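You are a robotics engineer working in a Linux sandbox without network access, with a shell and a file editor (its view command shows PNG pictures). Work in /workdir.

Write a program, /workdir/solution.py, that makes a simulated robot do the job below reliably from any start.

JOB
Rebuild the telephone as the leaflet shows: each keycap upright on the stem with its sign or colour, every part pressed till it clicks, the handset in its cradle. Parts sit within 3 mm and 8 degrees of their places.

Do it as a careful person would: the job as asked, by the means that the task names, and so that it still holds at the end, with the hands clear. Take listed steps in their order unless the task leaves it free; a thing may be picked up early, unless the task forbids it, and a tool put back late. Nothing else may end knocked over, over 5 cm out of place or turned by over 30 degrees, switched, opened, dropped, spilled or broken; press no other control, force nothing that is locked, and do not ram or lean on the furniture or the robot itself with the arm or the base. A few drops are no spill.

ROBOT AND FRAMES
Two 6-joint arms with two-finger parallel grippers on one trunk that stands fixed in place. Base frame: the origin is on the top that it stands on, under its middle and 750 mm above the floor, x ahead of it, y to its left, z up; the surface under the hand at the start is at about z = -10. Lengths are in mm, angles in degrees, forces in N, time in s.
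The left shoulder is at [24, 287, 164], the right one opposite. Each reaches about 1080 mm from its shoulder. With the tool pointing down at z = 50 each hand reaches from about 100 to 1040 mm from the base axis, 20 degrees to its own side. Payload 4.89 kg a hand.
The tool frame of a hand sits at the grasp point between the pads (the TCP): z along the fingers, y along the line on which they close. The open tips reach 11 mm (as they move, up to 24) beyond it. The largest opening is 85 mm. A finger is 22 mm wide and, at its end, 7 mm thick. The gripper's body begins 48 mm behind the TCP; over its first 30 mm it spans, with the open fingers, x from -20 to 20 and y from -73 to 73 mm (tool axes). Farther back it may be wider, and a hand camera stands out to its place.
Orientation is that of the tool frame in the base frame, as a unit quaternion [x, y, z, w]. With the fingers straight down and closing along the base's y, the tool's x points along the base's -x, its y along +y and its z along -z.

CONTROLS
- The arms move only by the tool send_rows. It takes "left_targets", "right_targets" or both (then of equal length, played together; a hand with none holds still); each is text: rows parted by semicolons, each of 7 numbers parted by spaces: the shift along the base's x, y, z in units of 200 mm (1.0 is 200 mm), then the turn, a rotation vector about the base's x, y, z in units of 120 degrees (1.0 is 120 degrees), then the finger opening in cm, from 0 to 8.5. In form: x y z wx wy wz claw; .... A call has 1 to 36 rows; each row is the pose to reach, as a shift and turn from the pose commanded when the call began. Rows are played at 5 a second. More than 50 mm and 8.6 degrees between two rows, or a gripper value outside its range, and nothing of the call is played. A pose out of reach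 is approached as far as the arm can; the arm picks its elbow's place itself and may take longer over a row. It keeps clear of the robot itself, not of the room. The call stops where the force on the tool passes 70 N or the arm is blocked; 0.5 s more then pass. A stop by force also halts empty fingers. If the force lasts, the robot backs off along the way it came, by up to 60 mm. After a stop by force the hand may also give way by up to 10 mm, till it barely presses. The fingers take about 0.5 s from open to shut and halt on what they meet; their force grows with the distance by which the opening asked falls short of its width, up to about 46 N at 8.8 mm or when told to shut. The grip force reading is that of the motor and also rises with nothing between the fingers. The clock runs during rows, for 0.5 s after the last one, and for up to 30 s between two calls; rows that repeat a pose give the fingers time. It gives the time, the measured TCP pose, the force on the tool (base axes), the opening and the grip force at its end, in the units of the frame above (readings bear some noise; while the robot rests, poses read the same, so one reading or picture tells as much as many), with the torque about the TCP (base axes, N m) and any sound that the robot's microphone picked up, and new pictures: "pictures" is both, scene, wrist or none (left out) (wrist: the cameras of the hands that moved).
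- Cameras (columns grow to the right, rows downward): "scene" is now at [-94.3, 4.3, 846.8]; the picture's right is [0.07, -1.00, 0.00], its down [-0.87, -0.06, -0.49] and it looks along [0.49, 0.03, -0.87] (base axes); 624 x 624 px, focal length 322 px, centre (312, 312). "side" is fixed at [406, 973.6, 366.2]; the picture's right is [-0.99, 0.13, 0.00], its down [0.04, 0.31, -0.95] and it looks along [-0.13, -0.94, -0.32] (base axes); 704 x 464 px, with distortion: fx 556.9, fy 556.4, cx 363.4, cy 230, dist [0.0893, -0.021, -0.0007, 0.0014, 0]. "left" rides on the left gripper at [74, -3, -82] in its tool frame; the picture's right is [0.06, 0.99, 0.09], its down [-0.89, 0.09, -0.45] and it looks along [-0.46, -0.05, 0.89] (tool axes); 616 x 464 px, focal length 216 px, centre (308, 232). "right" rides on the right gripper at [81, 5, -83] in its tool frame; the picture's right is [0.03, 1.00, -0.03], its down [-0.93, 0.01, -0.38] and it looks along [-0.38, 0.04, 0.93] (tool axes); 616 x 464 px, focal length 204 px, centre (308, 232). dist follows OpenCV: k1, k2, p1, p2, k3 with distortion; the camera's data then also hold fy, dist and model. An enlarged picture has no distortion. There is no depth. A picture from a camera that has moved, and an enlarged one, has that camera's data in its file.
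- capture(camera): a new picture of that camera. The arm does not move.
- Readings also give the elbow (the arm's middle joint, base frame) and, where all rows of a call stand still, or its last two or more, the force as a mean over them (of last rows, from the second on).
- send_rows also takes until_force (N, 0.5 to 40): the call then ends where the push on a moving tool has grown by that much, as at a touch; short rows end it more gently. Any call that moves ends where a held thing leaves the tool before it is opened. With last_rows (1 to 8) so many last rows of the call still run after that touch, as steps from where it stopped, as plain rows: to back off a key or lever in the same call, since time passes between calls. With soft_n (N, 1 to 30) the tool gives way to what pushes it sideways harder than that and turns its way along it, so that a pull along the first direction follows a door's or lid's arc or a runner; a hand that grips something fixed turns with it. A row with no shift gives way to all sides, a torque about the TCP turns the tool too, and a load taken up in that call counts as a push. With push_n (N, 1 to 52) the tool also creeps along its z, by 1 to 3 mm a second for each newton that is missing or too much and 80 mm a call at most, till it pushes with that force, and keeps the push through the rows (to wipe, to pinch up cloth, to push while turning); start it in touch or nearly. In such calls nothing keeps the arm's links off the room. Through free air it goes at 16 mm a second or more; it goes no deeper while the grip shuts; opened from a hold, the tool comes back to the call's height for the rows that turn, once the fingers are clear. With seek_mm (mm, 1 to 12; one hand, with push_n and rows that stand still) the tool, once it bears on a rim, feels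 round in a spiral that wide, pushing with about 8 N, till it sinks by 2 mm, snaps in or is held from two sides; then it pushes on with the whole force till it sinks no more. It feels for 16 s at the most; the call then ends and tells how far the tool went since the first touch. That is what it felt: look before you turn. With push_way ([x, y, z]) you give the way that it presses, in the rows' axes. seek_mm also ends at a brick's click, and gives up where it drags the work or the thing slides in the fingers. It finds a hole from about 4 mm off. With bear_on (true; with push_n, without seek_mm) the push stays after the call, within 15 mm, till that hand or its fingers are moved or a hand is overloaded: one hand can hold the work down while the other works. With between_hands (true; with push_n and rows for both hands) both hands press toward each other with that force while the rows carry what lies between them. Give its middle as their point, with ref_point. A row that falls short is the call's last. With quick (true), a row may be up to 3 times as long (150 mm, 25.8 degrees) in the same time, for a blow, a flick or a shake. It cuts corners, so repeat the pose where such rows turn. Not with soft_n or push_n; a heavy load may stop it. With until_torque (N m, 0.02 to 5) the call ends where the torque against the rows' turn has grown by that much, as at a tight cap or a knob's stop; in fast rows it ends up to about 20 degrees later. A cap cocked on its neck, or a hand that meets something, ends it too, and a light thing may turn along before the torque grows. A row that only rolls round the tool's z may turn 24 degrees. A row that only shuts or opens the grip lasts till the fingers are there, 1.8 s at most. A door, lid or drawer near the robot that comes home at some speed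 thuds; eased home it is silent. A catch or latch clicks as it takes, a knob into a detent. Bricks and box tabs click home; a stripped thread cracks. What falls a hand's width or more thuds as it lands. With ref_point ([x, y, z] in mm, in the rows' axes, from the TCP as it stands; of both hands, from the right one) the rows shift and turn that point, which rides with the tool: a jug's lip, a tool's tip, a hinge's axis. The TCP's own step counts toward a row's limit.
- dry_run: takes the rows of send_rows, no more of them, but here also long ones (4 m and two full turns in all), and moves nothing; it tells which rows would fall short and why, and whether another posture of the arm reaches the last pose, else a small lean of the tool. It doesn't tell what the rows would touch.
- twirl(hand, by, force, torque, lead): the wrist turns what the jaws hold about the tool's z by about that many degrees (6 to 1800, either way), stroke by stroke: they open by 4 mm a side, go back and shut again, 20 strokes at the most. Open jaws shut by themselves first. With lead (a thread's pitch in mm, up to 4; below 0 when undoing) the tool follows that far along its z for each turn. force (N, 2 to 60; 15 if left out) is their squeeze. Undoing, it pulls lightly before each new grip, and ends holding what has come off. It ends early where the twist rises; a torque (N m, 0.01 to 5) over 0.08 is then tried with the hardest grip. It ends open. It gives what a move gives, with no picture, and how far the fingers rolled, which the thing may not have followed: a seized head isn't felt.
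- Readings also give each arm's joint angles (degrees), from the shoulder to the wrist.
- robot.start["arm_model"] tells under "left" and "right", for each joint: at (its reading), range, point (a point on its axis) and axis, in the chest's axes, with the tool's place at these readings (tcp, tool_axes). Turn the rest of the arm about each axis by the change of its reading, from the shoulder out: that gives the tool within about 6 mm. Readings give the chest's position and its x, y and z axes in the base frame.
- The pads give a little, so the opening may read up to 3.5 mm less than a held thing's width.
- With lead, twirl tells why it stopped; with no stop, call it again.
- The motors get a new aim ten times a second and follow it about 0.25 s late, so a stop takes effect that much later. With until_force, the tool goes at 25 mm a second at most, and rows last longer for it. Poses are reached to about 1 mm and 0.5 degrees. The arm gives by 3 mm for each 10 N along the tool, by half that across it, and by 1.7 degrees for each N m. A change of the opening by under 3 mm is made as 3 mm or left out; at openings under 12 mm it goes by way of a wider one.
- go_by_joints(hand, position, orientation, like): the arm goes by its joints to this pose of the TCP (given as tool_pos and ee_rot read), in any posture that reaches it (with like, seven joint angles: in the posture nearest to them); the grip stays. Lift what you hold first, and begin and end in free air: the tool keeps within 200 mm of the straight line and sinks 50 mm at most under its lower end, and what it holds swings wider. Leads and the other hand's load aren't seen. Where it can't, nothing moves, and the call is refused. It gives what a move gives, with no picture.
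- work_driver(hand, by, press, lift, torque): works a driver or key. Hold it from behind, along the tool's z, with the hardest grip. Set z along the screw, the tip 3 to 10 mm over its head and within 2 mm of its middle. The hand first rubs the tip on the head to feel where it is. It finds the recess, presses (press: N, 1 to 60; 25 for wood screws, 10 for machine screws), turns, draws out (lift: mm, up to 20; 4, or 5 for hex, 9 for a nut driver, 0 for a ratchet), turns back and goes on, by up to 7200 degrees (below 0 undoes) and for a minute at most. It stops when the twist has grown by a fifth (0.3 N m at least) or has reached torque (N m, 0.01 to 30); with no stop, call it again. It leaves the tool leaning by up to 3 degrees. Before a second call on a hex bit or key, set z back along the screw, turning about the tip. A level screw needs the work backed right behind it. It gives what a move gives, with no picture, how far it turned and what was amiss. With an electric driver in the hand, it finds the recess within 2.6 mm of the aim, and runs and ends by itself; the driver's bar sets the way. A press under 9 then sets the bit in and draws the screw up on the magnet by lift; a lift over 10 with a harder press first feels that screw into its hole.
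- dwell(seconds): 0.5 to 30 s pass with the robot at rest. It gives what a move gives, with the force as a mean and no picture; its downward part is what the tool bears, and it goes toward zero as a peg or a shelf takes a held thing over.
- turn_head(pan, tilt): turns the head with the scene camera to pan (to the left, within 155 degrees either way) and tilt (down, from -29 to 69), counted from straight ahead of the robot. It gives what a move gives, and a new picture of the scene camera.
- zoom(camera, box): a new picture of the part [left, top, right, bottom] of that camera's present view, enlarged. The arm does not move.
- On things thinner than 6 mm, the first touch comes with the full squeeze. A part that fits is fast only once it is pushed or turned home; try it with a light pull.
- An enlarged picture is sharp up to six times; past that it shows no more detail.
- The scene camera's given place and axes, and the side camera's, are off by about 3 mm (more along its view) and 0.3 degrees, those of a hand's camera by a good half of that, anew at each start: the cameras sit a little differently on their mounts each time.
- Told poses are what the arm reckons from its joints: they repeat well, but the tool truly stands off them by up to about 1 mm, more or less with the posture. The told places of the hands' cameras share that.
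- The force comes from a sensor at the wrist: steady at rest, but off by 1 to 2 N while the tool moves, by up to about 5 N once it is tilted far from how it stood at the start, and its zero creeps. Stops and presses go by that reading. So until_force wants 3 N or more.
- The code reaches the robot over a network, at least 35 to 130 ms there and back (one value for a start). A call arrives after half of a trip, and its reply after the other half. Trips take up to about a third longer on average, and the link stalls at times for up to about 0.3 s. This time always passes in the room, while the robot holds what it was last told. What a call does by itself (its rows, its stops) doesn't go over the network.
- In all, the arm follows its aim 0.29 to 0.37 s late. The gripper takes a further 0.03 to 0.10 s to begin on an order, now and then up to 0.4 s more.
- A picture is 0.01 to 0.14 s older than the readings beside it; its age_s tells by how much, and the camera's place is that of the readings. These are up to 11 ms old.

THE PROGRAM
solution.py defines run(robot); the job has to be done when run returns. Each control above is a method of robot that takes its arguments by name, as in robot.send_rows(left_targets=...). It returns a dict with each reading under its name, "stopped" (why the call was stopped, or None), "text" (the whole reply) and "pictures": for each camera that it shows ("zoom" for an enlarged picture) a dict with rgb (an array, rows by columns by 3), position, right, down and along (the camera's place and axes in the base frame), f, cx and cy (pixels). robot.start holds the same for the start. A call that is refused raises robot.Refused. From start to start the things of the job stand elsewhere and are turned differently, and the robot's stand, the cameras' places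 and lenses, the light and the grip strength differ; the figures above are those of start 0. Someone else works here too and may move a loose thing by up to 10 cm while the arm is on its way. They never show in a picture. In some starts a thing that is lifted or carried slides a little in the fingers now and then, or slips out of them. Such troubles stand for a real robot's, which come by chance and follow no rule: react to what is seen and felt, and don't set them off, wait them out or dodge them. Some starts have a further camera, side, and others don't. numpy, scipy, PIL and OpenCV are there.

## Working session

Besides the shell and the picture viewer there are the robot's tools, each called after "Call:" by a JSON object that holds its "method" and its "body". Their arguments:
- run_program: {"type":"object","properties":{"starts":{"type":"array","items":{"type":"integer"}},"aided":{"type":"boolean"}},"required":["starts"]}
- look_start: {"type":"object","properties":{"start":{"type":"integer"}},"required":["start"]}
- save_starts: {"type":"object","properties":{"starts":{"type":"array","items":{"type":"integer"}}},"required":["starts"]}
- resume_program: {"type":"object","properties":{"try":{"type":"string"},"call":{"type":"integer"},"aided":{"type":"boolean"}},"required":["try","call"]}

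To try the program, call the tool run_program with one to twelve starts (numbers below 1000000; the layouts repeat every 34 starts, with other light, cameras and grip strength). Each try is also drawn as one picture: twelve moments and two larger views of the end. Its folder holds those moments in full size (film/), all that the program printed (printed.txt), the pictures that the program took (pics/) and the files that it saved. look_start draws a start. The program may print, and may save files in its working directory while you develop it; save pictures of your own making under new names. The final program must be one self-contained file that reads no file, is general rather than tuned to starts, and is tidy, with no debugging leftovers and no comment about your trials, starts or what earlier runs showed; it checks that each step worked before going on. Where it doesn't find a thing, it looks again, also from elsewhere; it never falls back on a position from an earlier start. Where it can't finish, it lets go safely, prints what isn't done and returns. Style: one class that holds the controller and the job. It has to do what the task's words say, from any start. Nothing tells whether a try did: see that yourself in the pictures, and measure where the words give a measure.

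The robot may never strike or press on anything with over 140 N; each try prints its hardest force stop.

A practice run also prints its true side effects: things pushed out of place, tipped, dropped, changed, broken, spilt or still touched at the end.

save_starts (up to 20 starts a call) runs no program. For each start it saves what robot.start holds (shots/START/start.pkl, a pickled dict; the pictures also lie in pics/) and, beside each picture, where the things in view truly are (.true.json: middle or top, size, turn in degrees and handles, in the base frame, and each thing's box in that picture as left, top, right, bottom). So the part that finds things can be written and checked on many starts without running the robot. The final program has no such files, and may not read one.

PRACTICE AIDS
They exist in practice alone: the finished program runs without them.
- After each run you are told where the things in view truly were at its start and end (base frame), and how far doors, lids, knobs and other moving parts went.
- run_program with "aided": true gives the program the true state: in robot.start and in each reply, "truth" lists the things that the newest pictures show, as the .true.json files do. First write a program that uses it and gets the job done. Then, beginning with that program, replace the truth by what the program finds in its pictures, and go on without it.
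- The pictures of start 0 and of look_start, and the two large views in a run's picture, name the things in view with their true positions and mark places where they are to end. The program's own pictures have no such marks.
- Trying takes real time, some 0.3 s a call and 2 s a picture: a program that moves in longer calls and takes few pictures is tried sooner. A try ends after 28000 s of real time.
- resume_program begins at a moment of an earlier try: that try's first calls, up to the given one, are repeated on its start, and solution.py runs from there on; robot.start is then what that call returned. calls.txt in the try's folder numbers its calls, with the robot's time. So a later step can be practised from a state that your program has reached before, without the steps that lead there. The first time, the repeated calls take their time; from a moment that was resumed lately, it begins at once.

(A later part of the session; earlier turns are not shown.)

```bash
cd /workdir && cat src/e_finding.py src/f_arms.py
```

```text
# ---------------------------------------------------------------------------------- finding things

def table_tone(view, level):
    """The table's tone in this camera: it is the bluest large surface in front of the robot."""
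    rgb = rectify(view, flat(300, 0, level), (400, 700), 0.25).reshape(-1, 3)
    seen = tones(rgb[rgb.max(axis=1) > 40])
    return np.median(seen[abs(seen[:, 0] - np.percentile(seen[:, 0], 25)) < 0.06], axis=0)


def chart_of(view, table, centre, size):
    """A level map at 1 pixel per mm, with a mask for each family of colours."""
    rgb = rectify(view, flat(*centre), size, 1)
    seen = cv2.erode(np.uint8(rgb.any(axis=2)), np.ones((5, 5))) > 0
    tone = tones(cv2.GaussianBlur(rgb, (0, 0), 1)) - np.float32(table)
    coarse, ground = tone[4::8, 4::8], 0
    for dimmest in (0.9, 0.5, 0.35):
        bare = (norm(coarse[..., :2]) < 0.12) & (abs(coarse - ground)[..., 2] < dimmest)
        bare = cv2.erode(np.float32(bare), np.ones((3, 3)))
        ground = (cv2.GaussianBlur(coarse * bare[..., None], (0, 0), 7)
                  / (cv2.GaussianBlur(bare, (0, 0), 7)[..., None] + 1e-4))
    warmth, greenness, lightness = np.moveaxis(tone - cv2.resize(ground, size), 2, 0)
    rules = {"warm": warmth > 0.75, "green": greenness > 0.24, "blue": warmth < -0.33,
             "table": (np.hypot(warmth, greenness) < 0.11) & (lightness > -0.55),
             "other": warmth < 0, "dark": lightness < -0.3, "neutral": seen}
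    family = np.argmax(list(rules.values()), axis=0)
    masks = {name: seen & (family == index) for index, name in enumerate(rules)}
    origin = np.array(centre) + ((1 - size[0]) / 2, (size[1] - 1) / 2, 0)
    return SimpleNamespace(view=view, table=table, masks=masks, origin=origin, eye=view.pose[:3, 3])


def chart_points(chart, pixels, rise=0.0):
    """Base-frame points of map pixels that show something this far above the map's level."""
    points = chart.origin + np.reshape(pixels, (-1, 2)) @ np.array([[1, 0, 0], [0, -1, 0]])
    return points + (chart.eye - points) * rise / (chart.eye[2] - chart.origin[2])


def patches(chart, family, rise, areas, thinnest=5, bridged=5):
    """Patches of a colour family, largest first, each with the pose and sides of the rectangle
    round it.  The pose's x lies along the longer side."""
    mask = np.uint8(chart.masks[family])
    for operation, width in ((cv2.MORPH_CLOSE, bridged), (cv2.MORPH_OPEN, thinnest)):
        disc = cv2.getStructuringElement(cv2.MORPH_ELLIPSE, (width, width))
        mask = cv2.morphologyEx(mask, operation, disc)
    contours = cv2.findContours(mask, cv2.RETR_LIST, cv2.CHAIN_APPROX_SIMPLE)[0]
    found = []
    for contour in sorted(contours, key=cv2.contourArea, reverse=True):
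        if areas[0] < -cv2.contourArea(contour, oriented=True) < areas[1]:
            border = np.float32(chart_points(chart, contour, rise)[:, :2])
            centre, sides, yaw = cv2.minAreaRect(border)
            pose = flat(*centre, chart.origin[2] + rise, yaw + 90 * (sides[1] > sides[0]))
            found.append(SimpleNamespace(pose=pose, sides=sorted(sides)[::-1], border=border))
    return found


def find_table(chart):
    """Pose of the middle of the table's far edge, with x pointing away, and the table's width."""
    border = patches(chart, "table", 0, (1e4, np.inf), 15)[0].border
    ahead = border[border[:, 0] > 240]
    yaws = np.arange(-25, 25, 0.25)
    across = [ahead @ flat(yaw=yaw)[:2, 1] for yaw in yaws]
    pose = flat(0, 0, chart.origin[2], yaws[np.ptp(across, axis=1).argmin()])
    along, across = (ahead @ pose[:2, :2]).T
    return pose @ flat(along.max(), (across.min() + across.max()) / 2), np.ptp(across)


def find_leaflet(chart):
    """Pose of the middle of the leaflet's lower edge, with x pointing behind it, and its width."""
    border = patches(chart, "neutral", 0, (2e3, np.inf), 3, 3)[0].border
    corners = cv2.approxPolyDP(cv2.convexHull(border), 10, True)[:, 0]
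    sides = [(first, second) for first, second in zip(corners, np.roll(corners, 1, axis=0))
             if abs(first[1] - second[1]) > 200]
    right, left = sorted(min(sides, key=lambda side: side[0][0] + side[1][0]), key=lambda end: end[1])
    dx, dy = left - right
    return flat(*(left + right) / 2, chart.origin[2], np.degrees(np.arctan2(-dx, dy))), np.hypot(dx, dy)


def find_phone(chart, mark, contrast, known_scale):
    """Pose and scale of the telephone, from the patch that looks most like its mark; or None."""
    sides, centre = np.ptp(mark, axis=0)[:2], mark.mean(axis=0)
    family, least_share = ("green", 0.35) if contrast is GREENER else ("neutral", 0.7)
    deck = np.array([(x, y, 0) for x in range(-125, 60, 20) for y in range(-90, 100, 20)])
    guesses = []
    rise = (known_scale or 1) * (DECK_HEIGHT + centre[2])
    for patch in patches(chart, family, rise, sides.prod() * np.array([0.4, 2.5]), bridged=7):
        scale = known_scale or patch.sides[0] / sides.max()
        for yaw in (0, 180) if sides[0] > sides[1] else (90, -90):
            pose = patch.pose @ flat(yaw=yaw) @ frame(-scale * centre)
            pose, share = fit_outline(chart.view, [scale * mark], pose, contrast, (6, 3, 1.5))
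            columns, rows, _ = ((apply(pose, scale * deck) - chart.origin) * (1, -1, 0)).T
            bare = ndimage.map_coordinates(chart.masks["table"], (rows, columns), order=0).mean()
            if bare < 0.1 and share > least_share and 0.85 < scale < 1.15:
                guesses.append((share - bare, pose, scale))
    return max(guesses, key=lambda guess: guess[0])[1:] if guesses else None


def keep_within(chart, corners, keep=True):
    """Blank the map outside (or inside) a convex figure."""
    inside = np.zeros(chart.masks["table"].shape, np.uint8)
    cv2.fillConvexPoly(inside, np.int32((corners - chart.origin)[:, :2] * (1, -1)), 1)
    for mask in chart.masks.values():
        mask &= inside == keep


def read_pads(view, table, phone, scale):
    """The colour round each stem of the coloured row."""
    polls = []
    for pad in PADS:
        patch = rectify(view, phone @ frame(scale * np.array(pad)), (14 * scale, 10 * scale), 3)
        hues = (tones(patch) - table).reshape(-1, 1, 3)[..., :2]
        polls.append(Counter(np.take(list(HUES), norm(hues - list(HUES.values())).argmin(axis=1))))
    return max(itertools.permutations(WORDS),
               key=lambda colours: sum(votes[colour] for votes, colour in zip(polls, colours)))


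def strokes(rgb, density, light):
    """How far thin light (or dark) strokes stand out whatever the shade, and the ground behind them."""
    grey = cv2.GaussianBlur(rgb[..., :3 if light else 2].mean(axis=2), (0, 0), 0.6) + 4
    ground = cv2.morphologyEx(grey, cv2.MORPH_OPEN if light else cv2.MORPH_CLOSE,
                              np.ones((int(2.4 * density) * 2 + 1,) * 2))
    return abs(grey / ground - 1), ground


def match_sign(view, keys, pose, reach, yaws, density):
    """For each key, the best correlation of its lettering near a pose, and the key's pose there."""
    scale, height = keys[0].scale, keys[0].height
    blur = np.hypot(0.45 / density_at(view, pose[:3, 3]), 0.65 / density)
    stamps = [cv2.resize(cv2.GaussianBlur(LETTERING[key.name], (0, 0), 5 * blur), None,
                         fx=density / 5, fy=density / 5, interpolation=cv2.INTER_AREA) for key in keys]
    lights = [key.colour not in ("neutral", "yellow") for key in keys]
    margin = int(reach * density)
    size = (np.array(stamps[0].shape[::-1]) + 2 * margin) * scale / density
    best = [(-1.0, pose)] * len(keys)
    for yaw in yaws:
        top = rectify(view, pose @ flat(0, 0, height, yaw), size, density / scale)
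        inks = {light: strokes(top, density, light)[0] for light in set(lights)}
        for index, (stamp, light) in enumerate(zip(stamps, lights)):
            score, place = summit(cv2.matchTemplate(inks[light], stamp, cv2.TM_CCOEFF_NORMED))
            if score > best[index][0]:
                down, right = (place - margin) * scale / density
                best[index] = score, pose @ flat(yaw=yaw) @ flat(right, -down)
    return best


def summit(scores):
    """Height and place of a table's maximum, between its entries."""
    row, column = np.add(np.unravel_index(scores[1:-1, 1:-1].argmax(), np.subtract(scores.shape, 2)), 1)
    lines = np.array([scores[row - 1:row + 2, column], scores[row, column - 1:column + 2]])
    slope = (lines[:, 2] - lines[:, 0]) / 2
    offset = np.clip(slope / np.maximum(lines @ (-1, 2, -1), 1e-6), -0.5, 0.5)
    return scores[row, column] + slope @ offset / 2, offset + (row, column)


def blotchiness(view, key, pose):
    """How far the ground round a key's lettering is from one evenly lit face."""
    top = rectify(view, raised(pose, key.height), (14.4 * key.scale, 10.4 * key.scale), 2.5 / key.scale)
    ink, ground = strokes(top, 2.5, key.colour not in ("neutral", "yellow"))
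    slopes = np.column_stack([np.ones(ground.size), *np.indices(ground.shape).reshape(2, -1)])
    lightness = np.log(ground).ravel()
    return np.std(lightness - slopes @ np.linalg.lstsq(slopes, lightness)[0]) + max(0.3 - ink.max(), 0)


def is_inverted(view, key, pose):
    """Whether a 0 or a # stands on its head: upright, they reach a little farther down than up."""
    top = rectify(view, raised(pose, key.height), (9 * key.scale, 10.4 * key.scale), 20 / key.scale)
    ink, _ = strokes(top, 20, False)
    rows = np.clip(2 * ink / (np.percentile(ink, 92) + 1e-3) - 0.5, 1e-6, 1).sum(axis=1)
    depths = (np.arange(len(rows)) - ndimage.center_of_mass(rows)) / 84
    return rows @ (depths ** 5 - depths ** 3) < 0


def read_key(view, keys, pose, reach):
    """Which of these keys stands upright near a pose: its name, its pose and the certainty."""
    rough = sorted(zip(keys, match_sign(view, keys, pose, reach, range(0, 360, 10), 2.5)),
                   key=lambda match: -match[1][0])
    readings = []
    for key, (_, rough_pose) in rough[:3]:
        middle = (np.array(ndimage.center_of_mass(LETTERING[key.name])) - (25.5, 35.5)) * key.scale / 5
        pivot = flat(middle[1], -middle[0])
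        for turn in range(0, 360, 72 if key.name == "*" else 180):
            place = rough_pose @ pivot @ flat(yaw=turn) @ inverse(pivot)
            (_, place), = match_sign(view, [key], place, 1.2, range(-6, 7, 2), 5)
            (score, place), = match_sign(view, [key], place, 0.6, np.arange(-1, 1.1, 0.5), 5)
            score -= 2 * max(blotchiness(view, key, place) - 0.04, 0)
            score -= 0.03 * (key.name in "0#" and is_inverted(view, key, place))
            readings.append((key.name, place, score))
    return max(readings, key=lambda reading: reading[2])


def fit_label(view, pose, scale, reaches):
    """The face plate's pose from the white label on its bar."""
    return fit_outline(view, [scale * LABEL], pose, LIGHTER, reaches)


def fit_large(view, part, pose):
    """Pose of the face plate or the handset near a guess, and the certainty."""
    pose, _ = fit_outline(view, part.solids, pose, BLACKER, (12, 12, 6, 6, 3))
    pose = align(view, part.solids, pose, BLACKER, 30)
    pose, share = fit_outline(view, part.solids, pose, BLACKER, (3, 3))
    if part.name == "face plate":
        pose, label_share = fit_label(view, pose, part.scale, (3, 1.5, 0.8))
        share = min(1.4 * share, label_share)
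    return pose, share ** 0.3


def fit_blank(view, part, pose):
    """Pose of a small part that shows no lettering, near a guess of its place; and the certainty.

    Its upper face has to be plain, or to show the dark socket if it lies on its top.
    """
    contrast, fits = CONTRASTS[FAMILIES[part.colour]], []
    for yaw in range(0, 360 if part.pitch == 90 else 180, 30):
        fit, share = fit_outline(view, part.solids, pose @ flat(yaw=yaw), contrast, (12, 6, 6, 3, 3))
        if share > 0.4:
            fit = align(view, part.solids, fit, contrast, 6)
            fit, share = fit_outline(view, part.solids, fit, contrast, (1.5, 1.1), halo=1.5)
        fits.append((fit, share))
    pose, share = max(fits, key=lambda fit: fit[1])
    if part.name == "knob":
        pose = flat(*pose[:3, 3])
    face = rectify(view, raised(pose, part.height), (7 * part.scale, 12 * part.scale), 2)
    shade = np.ptp(np.percentile(np.log(face.max(axis=2) + 4), (8, 65)))
    amiss = 0.5 - shade if part.pitch == 180 else shade - 0.2
    return pose, share ** 0.5 - max(amiss, 0) - 0.03 * bool(part.pitch)


def examine(view, parts, family, pose, reach, tipped):
    """Name, pose and certainty of the small part of this colour family near a pose."""
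    alike = [part for part in parts.values() if FAMILIES.get(part.colour) == family]
    readings = [read_key(view, [part for part in alike if part.name in LETTERING], pose, reach)]
    if readings[0][2] < SURE:
        readings += [(part.name, *fit_blank(view, part, pose)) for part in alike
                     if part.name not in LETTERING and (tipped or not part.pitch)]
    return max(readings, key=lambda reading: reading[2])


def match_shape(chart, part):
    """Rough pose of a large dark part: where its outline is dark within and bare table without."""
    dark, bare = (cv2.resize(np.float32(chart.masks[colour]), None, fx=0.25, fy=0.25,
                             interpolation=cv2.INTER_AREA) for colour in ("dark", "table"))
    best, place = -1.0, None
    for yaw in range(0, 180, 6):
        shape = np.zeros((61, 61), np.float32)
        for solid in part.solids:
            corners = apply(flat(yaw=yaw), solid)[:, :2] * (4, -4) + 480
            cv2.fillConvexPoly(shape, cv2.convexHull(np.int32(corners)), 1, shift=4)
        ring = cv2.dilate(shape, np.ones((9, 9))) - cv2.dilate(shape, np.ones((5, 5)))
        within, without = (cv2.filter2D(mask, -1, kernel / kernel.sum(), borderType=cv2.BORDER_CONSTANT)
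                           for mask, kernel in ((dark, shape), (bare, ring)))
        score, (row, column) = summit(within ** 4 * without)
        if score > best:
            x, y, _ = chart_points(chart, (4 * column + 1.5, 4 * row + 1.5), 0.6 * part.height)[0]
            best, place = score, flat(x, y, chart.origin[2], yaw)
    return place


def calibrate(views, phone, scale, first):
    """Make several views of the circuit board agree; only the first camera may set scale and height.

    Returns the correction of the camera's pose, the telephone's pose and the scale.
    """
    board, found, pose = [scale * BOARD], [], phone
    for view in views:
        pose, _ = fit_outline(view, board, pose, GREENER, (12, 12, 6), (0, 1, 2, 5))
        leaning, share = fit_outline(view, board, pose, GREENER, (3, 1.5, 1), range(6))
        if share < 0.7:
            raise LookupError("the telephone is not where it was")
        found.append(find_edges(view, board, leaning, GREENER, 1))
    spread = [2, 2, 2, 0.15, 0.15, 0.15, 20, 20, 5] + ([20, 5] if first else [0.02, 0.005])

    def unpack(x):
        return frame(x[:3], x[3:6]), nudge(phone, (0, 1, 5, 2), x[6:10]), scale * (1 + x[10] / 100)

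    def misses(x):
        fix, place, size = unpack(x)
        return np.concatenate([x / spread] + [
            edge_misses(SimpleNamespace(lens=view.lens, pose=view.pose @ fix), edges, place, size / scale)
            for view, edges in zip(views, found)])

    solution = least_squares(misses, np.zeros(11), loss="soft_l1")
    if np.percentile(abs(solution.fun), 90) > 3:
        raise RuntimeError("the views of the telephone disagree")
    return unpack(solution.x)


# ---------------------------------------------------------------------------------- the arms
# A stance is (heading, reach, height of the tool, pitch, tilt, roll).  Each entry belongs to one
# or two joints, so a straight line between two stances is a move that the arm can follow.
# The arms are modelled as balls (x, y, z, radius), everything else as rounded blocks.

SIDES = {"left": 1, "right": -1}
UPPER_ARM, FOREARM, WRIST_LINK, WRIST_OFFSET, HAND_LENGTH, FINGERTIP = 425, 392, 100, 134, 242, 23.6
DOWN = frame(turn=(0, 180, 0))
PARKED = {hand: flat(-74, 175 * side, 705, -90 * side) @ DOWN for hand, side in SIDES.items()}
STIFFNESS = 2.9
ROW_SHIFT, ROW_TURN = 45, 8.3
STANCE_SPEEDS = np.array([22, 220, 220, 35, 35, 40])
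DETOURS = (-50, -300, -100, 0, 0, 0), (50, 300, 400, 0, 0, 0)


def shoulder(hand):
    return np.array([60.0, 420 * SIDES[hand], 164])


def stances_of(hand, poses):
    poses = np.reshape(poses, (-1, 4, 4))
    x, y, _ = (poses[:, :3, 3] - HAND_LENGTH * poses[:, :3, 2] - shoulder(hand)).T
    reach = np.sqrt(np.maximum(x * x + y * y - WRIST_OFFSET ** 2, 1))
    heading = np.arctan2(y, x) + SIDES[hand] * np.arctan2(WRIST_OFFSET, reach)
    wrist = (Rotation.from_euler("z", -heading[:, None])
             * Rotation.from_matrix((poses @ DOWN)[:, :3, :3]))
    return np.column_stack([np.degrees(heading), reach, poses[:, 2, 3],
                            wrist.as_euler("YXZ", degrees=True)])


def poses_of(hand, stances):
    swing = Rotation.from_euler("z", stances[:, :1], degrees=True)
    poses = np.tile(np.eye(4), (len(stances), 1, 1))
    poses[:, :3, :3] = (swing * Rotation.from_euler("YXZ", stances[:, 3:], degrees=True)).as_matrix()
    poses = poses @ DOWN
    wrist = swing.apply(stances[:, 1:2] * (1, 0, 0) - (0, WRIST_OFFSET * SIDES[hand], 0))
    poses[:, :3, 3] = shoulder(hand) + wrist + HAND_LENGTH * poses[:, :3, 2]
    poses[:, 2, 3] = stances[:, 2]
    return poses


def hand_balls(opening):
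    """Fingers, gripper body and camera, in the tool's frame."""
    half = opening / 2
    finger = [(x, half + 3.8, z, 3.9) for x in (-7.5, 0, 7.5) for z in (20, 13, 6, -1)]
    finger += [(x, half + out, z, radius) for x in (-9, 9)
               for out, z, radius in ((9, -14, 10), (22, -27, 13), (34, -46, 16))]
    finger += [(0, 52, -68, 23), (0, 22, -62, 26), (-42, 14, -98, 22), (78, 14, -100, 28)]
    body = [(0, 0, z, 42) for z in (-105, -135, -165, -200, -235, -262)]
    return np.vstack([finger, np.multiply(finger, (1, -1, 1, 1)), body])


def arm_balls(hand, stances, carried):
    """Balls of the upper arm, the forearm and what the tool carries; and the joints' reserve."""
    poses = poses_of(hand, stances)
    pitch = np.radians(stances[:, 3])
    wrist = stances[:, 1] + 1j * (poses[:, 2, 3] - HAND_LENGTH * poses[:, 2, 2] - shoulder(hand)[2])
    cuff = wrist - WRIST_LINK * np.exp(-1j * pitch)
    span = abs(cuff)
    cosine = (UPPER_ARM ** 2 + span ** 2 - FOREARM ** 2) / (2 * UPPER_ARM * span)
    elbow = UPPER_ARM * cuff / span * np.exp(1j * np.arccos(np.clip(cosine, -1, 1)))

    def link(start, start_offset, end, end_offset, radius, count):
        upright = np.linspace(start, end, count, axis=1)
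        inward = SIDES[hand] * np.linspace(start_offset, end_offset, count)
        level = (upright.real - 1j * inward) * np.exp(1j * np.radians(stances[:, :1]))
        return (np.stack([level.real, level.imag, upright.imag, np.zeros(level.shape)], axis=2)
                + (*shoulder(hand), radius))

    upper = link(0 * elbow, 138, elbow, 138, 66, 8)
    lower = np.hstack([link(elbow, 70, elbow, 10, 66, 2), link(elbow, 7, cuff, 7, 52, 9),
                       link(cuff, 50, cuff, WRIST_OFFSET, 50, 3), link(cuff - 28j, 7, cuff - 28j, 50, 52, 2),
                       link(cuff, WRIST_OFFSET, wrist, WRIST_OFFSET, 48, 3)])
    tool = np.tile(carried, (len(poses), 1, 1))
    tool[..., :3] = carried[:, :3] @ poses[:, :3, :3].transpose(0, 2, 1) + poses[:, None, :3, 3]
    reserve = np.min([800 - span, span - 140, stances[:, 1] - 60, 171 - abs(stances[:, 5]),
                      165 - abs(stances[:, 0])], axis=0)
    return upper, lower, tool, reserve


def block(pose, corners, margin):
    """The block that holds these corners, grown by a margin."""
    low, high = np.min(corners, axis=0), np.max(corners, axis=0)
    return inverse(pose @ frame((low + high) / 2)), (high - low) / 2, margin


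def robot_blocks():
    """The two feet of the arms, and the post with its bracket, pole and head."""
    level = flat()
    feet = [block(frame(shoulder(hand) * (1, 1, 0)), [(0, 0, 42), (0, 0, top)], radius)
            for hand in SIDES for top, radius in ((42, 100), (205, 72))]
    return feet + [block(level, [(0, 0, -20), (0, 0, 22)], 54),
                   block(level, [(-34, -34, 0), (34, 34, 88)], 8),
                   block(level, [(-75, -27, 88), (72, 27, 108)], 3),
                   block(frame((-3, 0, 108), (0, -11.9, 0)), [(0, 0, 0), (0, 0, 720)], 32),
                   block(frame((-3, 0, 108), (0, -11.9, 0)), [(0, 0, 220), (0, 0, 400)], 46),
                   block(frame((-130, 0, 860)), [(0, 0, 0)], 75)]


def distance_to(blocks, points):
    nearest = np.full(np.shape(points)[:-1], np.inf)
    for into, half, margin in blocks:
        beyond = abs(apply(into, points)) - half
        distance = norm(np.maximum(beyond, 0)) + np.minimum(beyond.max(axis=-1), 0)
        nearest = np.minimum(nearest, distance - margin)
    return nearest


def clearance(hand, stances, carried, blocks):
    """For each stance, the least room between the arm and the blocks, itself or its limits."""
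    upper, lower, tool, reserve = arm_balls(hand, stances, carried)
    balls = np.hstack([upper[:, 3:], lower, tool])
    outer = (distance_to(blocks, balls[..., :3]) - balls[..., 3]).min(axis=1)
    own = norm(tool[:, :, None, :3] - upper[:, None, :, :3]) - tool[..., 3:] - upper[:, None, :, 3]
    return np.min([outer, own.min(axis=(1, 2)) - 15, reserve], axis=0)


def duration(first, second):
    """Roughly the seconds that the move between two stances takes."""
    return norm((first - second) / STANCE_SPEEDS)


def sweep(hand, start, end):
    """Stances from one to another, each within a row's length of the one before."""
    poses = poses_of(hand, np.linspace(start, end, 21))
    shift = norm(np.diff(poses[:, :3, 3], axis=0)).max() / ROW_SHIFT
    turn = norm(turn_of(inverse(poses[:-1]) @ poses[1:])).max() / ROW_TURN
    return np.linspace(start, end, int(20 * max(shift, turn)) + 2)[1:]


def line(start, end, step=ROW_SHIFT):
    """Poses on the straight way from one to another."""
    shift, turn = end[:3, 3] - start[:3, 3], turn_of(inverse(start) @ end)
    count = int(max(norm(shift) / step, norm(turn) / ROW_TURN)) + 1
    return [frame(shift * share) @ start @ frame(turn=turn * share)
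            for share in np.arange(1, count + 1) / count]


def route(start, goal, room):
    """A short chain of stances from start to goal on which room(stances) stays positive, or None.

    Two random trees grow toward each other.  Near an end that lacks room, the way may lack as much.
    """
    ends = np.array([start, goal])
    lacks = 2 - room(ends)
    random = np.random.default_rng(0)

    def advance(first, second):
        way = np.linspace(first, second, int(12 * duration(first, second)) + 3)
        excused = lacks - 15 * np.maximum(duration(way[:, None], ends) - 0.5, 0)
        blocked = room(way) + excused.max(axis=1, initial=0) < 0
        return way[blocked.argmax() * 3 // 4] if blocked.any() else second

    def is_free(*stances):
        return all(advance(first, second) is second for first, second in itertools.pairwise(stances))

    def tightened(chain):
        for pull in (1, 1, 0.5, 0.5, 0.25, 1):
            for index in range(len(chain) - 2, 0, -1):
                before, corner, after = chain[index - 1:index + 2]
                instead = [] if pull == 1 else [corner + pull * ((before + after) / 2 - corner)]
                if is_free(before, *instead, after):
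                    chain[index:index + 1] = instead
        return chain

    if is_free(start, goal):
        return [start, goal]
    trees = [[start]], [[goal]]
    for count in range(1500):
        shares = np.clip(random.uniform(-0.4, 1.4, 3), 0, 1)[[0, 0, 0, 1, 1, 2]]
        target = start + shares * (goal - start) + random.uniform(*DETOURS) * random.uniform()
        for tree in trees[::1 if count % 2 else -1]:
            chain = tree[duration(np.array([branch[-1] for branch in tree]), target).argmin()]
            target = advance(chain[-1], target)
            tree.append(chain + [target])
        forward, backward = (tree[-1] for tree in trees)
        if forward[-1] is backward[-1]:
            return tightened(forward + backward[-2::-1])
    return None


def grip_pose(hold, yaw, lean, shift=0):
    """The tool's pose on a part.  It leans about the line on which the fingers close."""
    sine, cosine = abs(np.sin(np.radians(lean))), np.cos(np.radians(lean))
    pivot = hold + max(11 * sine - 2, 0) + 10 * cosine
    return flat(0, 0, pivot, yaw) @ frame((shift, 0, 0), (0, lean, 0)) @ DOWN @ flat(z=10 - FINGERTIP)


def rolled(form, grip):
    """A leaning grip after a quarter turn to the other side, high enough for the fingertips."""
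    grip = frame(turn=(0, np.copysign(90, grip[0, 2]), 0)) @ raised(grip, -form.height / 2)
    tips = apply(grip, [(x, 0, FINGERTIP) for x in (-11, 11)])
    return raised(grip, max(np.ptp(form.solids[0][:, 0]) / 2, 3 - tips[:, 2].min()))


def vantages(point, distance, leans, ahead=50):
    """Tool poses all round from which the hand's camera sees a point clear of the fingers."""
    return np.array([flat(*point, yaw) @ frame(turn=(0, lean, 0)) @ DOWN @ flat(-ahead, 0, -distance)
                     for yaw in range(0, 360, 15) for lean in leans])
```

```bash
cd /workdir && sed -n 1,360p src/g_job.py
```

```text
# ---------------------------------------------------------------------------------- the job

CRUISE = 64
GAPE = 9
RELEASE = 4
BERTH = 12
REGRIP = 35
PATIENCE = 8
LEANS = range(-45, 61, 15)


class Rebuilder:
    """Holds the controller and the job.  A step that did not work raises RuntimeError."""

    def __init__(self, robot):
        self.robot = robot
        self.mishaps = LookupError, RuntimeError, ValueError, robot.Refused
        self.reading = dict(robot.start)
        self.sounds = ""
        self.hand = "left"
        self.aims = {hand: self.tool(hand) for hand in SIDES}
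        self.openings = dict.fromkeys(SIDES, 85.0)
        self.cameras = {hand: view_of(robot.start["pictures"][hand]) for hand in SIDES}
        self.mounts = {hand: inverse(self.tool(hand)) @ self.cameras[hand].pose for hand in SIDES}
        self.corrections = {}
        self.table_tones = {}
        self.level = -5.0
        self.table = self.leaflet = self.phone = self.scale = None
        self.pad_colours = self.parts = self.held = None
        self.loose = {}
        self.seated = {}
        self.mirages = []
        self.bad_stances = []
        self.setbacks = Counter()
        self.map_in_doubt = True

    # ------------------------------------------------------------------------------ moving

    def tool(self, hand=None):
        hand = hand or self.hand
        turn = Rotation.from_quat(self.reading[f"{hand}_ee_rot"]).as_rotvec(degrees=True)
        return frame(self.reading[f"{hand}_tool_pos"], turn)

    @property
    def aim(self):
        return self.aims[self.hand]

    @property
    def width(self):
        return self.reading[f"{self.hand}_gripper_width"]

    @property
    def upward_force(self):
        return self.reading[f"{self.hand}_wrist_force"][2]

    @property
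    def cruising_level(self):
        return self.level + CRUISE + (self.held.part.sag if self.held else 0)

    def height_over(self, pose):
        return self.tool()[2, 3] - pose[2, 3]

    def send(self, poses, opening=None, **options):
        """Play poses as rows.  Returns whether a touch that was asked for ended them."""
        if opening is not None:
            self.openings[self.hand] = opening
        far_round = max(gap(self.aim, pose)[1] for pose in poses) > 170
        for chunk in itertools.batched(poses, 20 if far_round else 36):
            rows = [[*(pose[:3, 3] - self.aim[:3, 3]) / 200, *turn_of(pose @ inverse(self.aim)) / 120,
                     self.openings[self.hand] / 10] for pose in chunk]
            text = ";".join(" ".join(f"{number:.5f}" for number in row) for row in rows)
            reply = self.robot.send_rows(**{f"{self.hand}_targets": text}, **options)
            self.reading.update(reply)
            self.sounds += f" {reply.get('heard') or ''}"
            self.aims[self.hand] = self.tool() if reply["stopped"] else chunk[-1]
            if self.held and self.width < 4:
                self.held = None
                raise LookupError("it has slipped out of the fingers")
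            if reply["stopped"] and options:
                return True
            if reply["stopped"]:
                raise RuntimeError(reply["stopped"])
        return False

    def go(self, poses, opening=None):
        """Move through free air, come to rest, and check that the tool has arrived."""
        self.send([*poses, poses[-1], poses[-1]], opening)
        distance, angle = gap(self.tool(), self.aim)
        if distance > 3 or angle > 2:
            self.shun(self.aim)
            self.aims[self.hand] = self.tool()
            raise RuntimeError("the arm fell short")
        error = inverse(self.aim) @ self.tool()
        self.aims[self.hand] = self.aim @ frame(error[:3, 3] / 3, turn_of(error) / 3)

    def travel(self, goal, opening=None):
        """Go to a pose above the work, on a way that keeps clear of everything."""
        lowest = self.cruising_level - 12 - BERTH
        blocks = self.surroundings(self.hand) + [block(flat(), [(-2e3,) * 3, (2e3, 2e3, lowest)], 0)]
        carried = self.carried_balls(self.width if opening is None else opening)
        start, end = stances_of(self.hand, [self.aim, goal])
        chain = route(start, end, lambda stances: clearance(self.hand, stances, carried, blocks) - BERTH)
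        if chain is None:
            self.shun(goal)
            raise RuntimeError("there is no free way")
        stances = np.vstack([sweep(self.hand, *leg) for leg in itertools.pairwise(chain)])
        self.go(poses_of(self.hand, stances), opening)

    def rise(self, height):
        self.send(line(self.aim, raised(self.aim, height), 25))

    def set_fingers(self, opening):
        self.send([self.aim] * 2, opening)

    def park(self):
        """Stand the arm upright over its foot, out of the head camera's view."""
        if gap(self.aim, PARKED[self.hand])[0] > 5:
            self.travel(PARKED[self.hand], 20)

    def take_hand(self, hand):
        if hand != self.hand:
            self.park()
            self.hand = hand

    # ------------------------------------------------------------------------------ obstacles

    def carried_balls(self, opening):
        """The hand and what it holds, in the tool's frame."""
        if not self.held:
            return hand_balls(opening)
        spots = apply(inverse(self.held.grip), footprint(self.held.part))
        return np.vstack([hand_balls(opening), np.column_stack([spots, np.full(len(spots), 4)])])

    def surroundings(self, hand):
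        """What stands tall round an arm: the rest of the robot, the leaflet and the walls."""
        other, = set(SIDES) - {hand}
        stance = stances_of(other, PARKED[other] if self.table else self.aims[other])
        upper, lower, tool, _ = arm_balls(other, stance, np.array(
            [(0.0, 0, -10, 60), (20, 0, -90, 100), (0, 0, -200, 70)]))
        blocks = robot_blocks() + [block(frame(ball[:3]), [(0, 0, 0)], ball[3] + 15)
                                   for ball in (*upper[0], *lower[0, ::2], *tool[0])]
        if self.table:
            edge, width = self.table
            blocks += [block(edge, [(15, -2e3, 0), (2e3, 2e3, 2e3)], 0),
                       block(edge, [(-2e3, -width / 2 - 10, 0), (0, -2e3, 2e3)], 0)]
            edge, width = self.leaflet
            blocks += [block(edge @ frame(turn=(0, 26, 0)), [(0, -width / 2, 0), (20, width / 2, 345)], 5),
                       block(edge, [(0, -width / 2, 0), (200, width / 2, 2)], 0)]
        return blocks

    def work_blocks(self, apart_from):
        """The table, the telephone and all parts but one."""
        blocks = [block(flat(), [(-2e3,) * 3, (2e3, 2e3, self.level)], 0)]
        blocks += [block(self.phone, self.scale * solid, 1.5) for solid in (BODY, *RIMS)]
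        placed = [(name, pose, 2.5) for name, pose in self.loose.items()]
        placed += [(name, self.phone @ seat, 0.3) for name, seat in self.seated.items()]
        return blocks + [block(pose, solid, margin) for name, pose, margin in placed
                         if name != apart_from for solid in self.parts[name].solids]

    # ------------------------------------------------------------------------------ looking

    def picture(self, camera, box):
        reply = self.robot.zoom(camera=camera, box=[float(side) for side in box])
        view = view_of(reply["pictures"]["zoom"])
        if camera in SIDES:
            view.pose = self.tool() @ self.mounts[camera]
        view.pose = view.pose @ self.corrections.get(camera, flat())
        return view

    def close_up(self, point, span):
        """The hand camera's picture of about this many mm round a point."""
        whole = self.cameras[self.hand]
        whole.pose = self.tool() @ self.mounts[self.hand]
        size = np.array(whole.rgb.shape[1::-1])
        half = size / 2 * np.clip(span * density_at(whole, point) / size[1], 1 / 6, 1)
        middle = np.clip(project(whole, point), half, size - half)
        return self.picture(self.hand, [*middle - half, *middle + half])

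    def panorama(self, camera, factor, rows):
        """Enlarged pictures of some rows of a camera's view, joined into one."""
        size = np.tile(self.cameras[camera].rgb.shape[1::-1], 2) / factor
        tiles = [[self.picture(camera, size * (column, row, column + 1, row + 1))
                  for column in range(factor)] for row in rows]
        view = tiles[0][0]
        view.rgb = np.vstack([np.hstack([tile.rgb for tile in row]) for row in tiles])
        return view

    def phone_mark(self):
        """The flat figure by which the telephone is measured, and the tone that sets it off."""
        if "face plate" in self.seated:
            return LABEL + self.seated["face plate"][:3, 3] / self.scale, LIGHTER
        return BOARD, GREENER

    def calibrate_hand_camera(self):
        """Look at the telephone from several sides, heights and leans, and make the views agree."""
        centre = apply(self.phone, self.scale * BOARD.mean(axis=0))
        blocks = self.surroundings(self.hand) + self.work_blocks(None)
        views = []
        for roll, distance, lean in ((-80, 250, 0), (-80, 105, 0), (0, 115, -25), (80, 105, 0)):
            poses = vantages(centre, distance, [lean])
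            stances = stances_of(self.hand, poses)
            cramped = np.maximum(10 - clearance(self.hand, stances, hand_balls(32), blocks), 0)
            self.travel(poses[(abs(stances[:, 5] - roll) + 100 * cramped).argmin()], 32)
            if not views:
                self.table_tones[self.hand] = table_tone(self.close_up(centre, np.inf), self.level)
            views.append(self.close_up(centre, 240))
        first, rough = not self.corrections, self.phone
        self.corrections[self.hand], self.phone, self.scale = calibrate(views, rough, self.scale, first)
        if first:
            self.level = self.phone[2, 3] - self.scale * DECK_HEIGHT
            self.parts = catalogue(self.scale, self.pad_colours)
            self.calibrate_head_camera(rough)

    def calibrate_head_camera(self, rough_phone):
        """Shift the head camera, and what it has seen, so that it shows the telephone where it is."""
        view = self.cameras["scene"]

        def seen_at(pose, z):
            return onto_level(view, project(view, pose[:3, 3]), z)[0]

        def amended(pose):
            return flat(*seen_at(pose, self.level) + shift, yaw_of(pose))

        shift = self.phone[:3, 3] - seen_at(rough_phone, self.phone[2, 3])
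        self.corrections["scene"] = frame(shift @ view.pose[:3, :3])
        self.loose = {name: amended(pose) for name, pose in self.loose.items()}
        self.leaflet = amended(self.leaflet[0]), self.leaflet[1]

    def track_phone(self, part):
        """Measure the telephone anew, by the mark that is nearest to a part's seat."""
        mark, contrast = self.phone_mark()
        mark = self.scale * mark if part.stem is None else self.scale * part.stem + part.seats[0][:3, 3]
        view = self.close_up(apply(self.phone, mark.mean(axis=0)), 1.5 * norm(np.ptp(mark, axis=0)))
        if part.stem is None:
            pose, share = fit_outline(view, [mark], self.phone, contrast, (5, 3, 1.5, 1))
        else:
            pose = align(view, [mark], self.phone, LIGHTER, 6)
            pose, share = fit_outline(view, [mark], pose, LIGHTER, (0.8, 0.6), (0, 1), halo=1.5)
        if share < (0.4 if part.stem is None else 0.7):
            raise LookupError("the telephone is not where it was")
        self.phone = pose

    def survey(self):
        """Map the table with the head camera; a hand's camera helps if it misses the telephone."""
        self.park()
        view = self.panorama("scene", 6, (1.5, 2.5, 3.5))
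        chart = chart_of(view, table_tone(view, self.level), (380, 0, self.level), (1000, 1800))
        self.table = self.table or find_table(chart)
        self.leaflet = self.leaflet or find_leaflet(self.cropped(chart))
        second_looks = self.hand_charts([(310, y) for y in (0, -150, 150)], 250)
        for look in itertools.chain([self.cropped(chart)], second_looks):
            if found := find_phone(look, *self.phone_mark(), self.scale):
                break
        else:
            raise LookupError("the telephone is not in sight")
        self.phone, self.scale = found
        if not self.parts:
            self.pad_colours = read_pads(look.view, look.table, self.phone, self.scale)
            self.parts = catalogue(self.scale, self.pad_colours)
        self.loose = self.find_parts(chart, self.mirages)

    def cropped(self, chart):
        """Leave only the table top in a map, without what the leaflet covers."""
        edge, width = self.table
        keep_within(chart, apply(edge, rectangle(850, width - 10, 0, -430)))
        if self.leaflet:
            edge, width = self.leaflet
            face = apply(edge @ frame(turn=(0, -62, 0)), rectangle(365, width + 10, 0, 180))
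            rays = (face - chart.eye) / np.minimum(face[:, 2:] - chart.eye[2], -30)
            keep_within(chart, chart.eye + rays * (self.level - chart.eye[2]), keep=False)
        return chart

    def find_parts(self, chart, refuted=()):
        """Poses of the loose parts that a map shows, on the table or on the telephone."""
        view, deck = chart.view, [block(self.phone, self.scale * BODY, 0)]

        def under(patch):
            on_deck = onto_level(view, project(view, patch.pose[:3, 3]), self.phone[2, 3] + 10)[0]
            top = on_deck if distance_to(deck, on_deck - (0, 0, 15)) < 0 else patch.pose[:3, 3]
            return flat(*top - (0, 0, 10), yaw_of(patch.pose))

        small = [(family, under(patch)) for family in CONTRASTS for patch in
                 patches(chart, family, 10, (70, 1300), bridged=3 if family == "neutral" else 5)
                 if patch.sides[0] < 45]
        large = [("face plate", under(patch) @ flat(yaw=yaw)) for yaw in (0, 180) for patch in
                 patches(chart, "neutral", 10, (400, 1700), bridged=7) if patch.sides[0] > 50]
        large.append(("handset", match_shape(chart, self.parts["handset"])))
        readings = [examine(view, self.parts, family, pose, 8, tipped=pose[2, 3] < self.level + 10)
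                    for family, pose in small]
        readings += [(name, *fit_large(view, self.parts[name], pose)) for name, pose in large]
        return {name: pose for name, pose, certainty in sorted(readings, key=lambda entry: entry[2])
                if certainty > SURE and name not in self.seated
                and not any(name == other and gap(pose, place)[0] < 6 for other, place in refuted)}

    def hover(self, point, distance):
        """Bring a hand camera over a point of the table.  Returns whether one can get there."""
        poses, outlooks = vantages(point, distance, (10, 30), ahead=25), []
        low = self.work_blocks(None) if self.parts else []
        for hand in SIDES:
            tall, stances = self.surroundings(hand), stances_of(hand, poses)
            free = clearance(hand, stances, hand_balls(32), tall + low) > 5
            sight = distance_to(tall, (point + (poses @ self.mounts[hand])[:, :3, 3]) / 2)
            costs = self.effort(hand, stances) + self.aversion(hand, stances) - sight.clip(max=50)
            outlooks += [(cost, hand, pose) for cost, pose in zip(costs[free], poses[free])]
        if outlooks:
            _, hand, pose = min(outlooks, key=lambda outlook: outlook[0])
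            self.take_hand(hand)
            self.travel(pose, 32)
        return bool(outlooks)

    def hand_charts(self, places, distance):
        """Maps of one place after the other, as a hand camera shows them."""
        for point in np.array([(x, y, self.level) for x, y in places]):
            if self.hover(point, distance):
                view = self.panorama(self.hand, 3, (0, 1))
                if self.hand not in self.table_tones:
                    self.table_tones[self.hand] = table_tone(view, self.level)
                yield self.cropped(chart_of(view, self.table_tones[self.hand], point, (480, 480)))

    def search(self, part):
        """Find a part that has tipped over, or that something hides from the head camera."""
        edge, width = self.leaflet
        places = [(80, 0), (190, -570), (190, 570), (10, 90), (10, -90)]
        places += [apply(edge, (40, side * (width / 2 + 50), 0))[:2] for side in (-1, 1)]
        places += itertools.product((220, 440), (-400, -130, 130, 400))
        charts = self.hand_charts(places, 150)
        self.stand_up(part)
        while part.name not in self.loose:
            if not (chart := next(charts, None)):
                raise LookupError("it is nowhere to be seen")
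            for name, pose in self.find_parts(chart).items():
                known = any(gap(pose, other)[0] < 10 for other in self.loose.values())
                if not (known and self.parts[name].pitch):
                    self.loose[name] = pose
            self.stand_up(part)

    def measure(self, part):
        """Look closely where a part should be and correct the map.  Returns what lies there."""
        guess = self.loose.pop(part.name)
        view = self.close_up(apply(guess, (0, 0, part.height)), 1.2 * np.ptp(footprint(part)) + 28)
        if part.colour == "dark":
            name, pose, certainty = part.name, *fit_large(view, part, guess)
        else:
            name, pose, certainty = examine(view, self.parts, FAMILIES[part.colour], guess, 14,
                                            tipped=part.pitch > 0)
        if certainty < SURE:
            self.mirages.append((part.name, guess))
            return None
        if name in self.loose and {name, part.name} <= set(LETTERING):
            self.loose[part.name] = self.loose[name]
        self.loose[name] = pose
        return name

    def seen_grip(self):
        """The tool's pose on the held part, as its lettering or label shows it."""
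        part, pose = self.held.part, self.tool() @ inverse(self.held.grip)
        top, certainty = apply(pose, (0, 0, part.height)), 1.0
        if part.name in LETTERING:
            (certainty, pose), = match_sign(self.close_up(top, 0), [part], pose, 4, np.arange(-2, 2.1, 0.5), 5)
```

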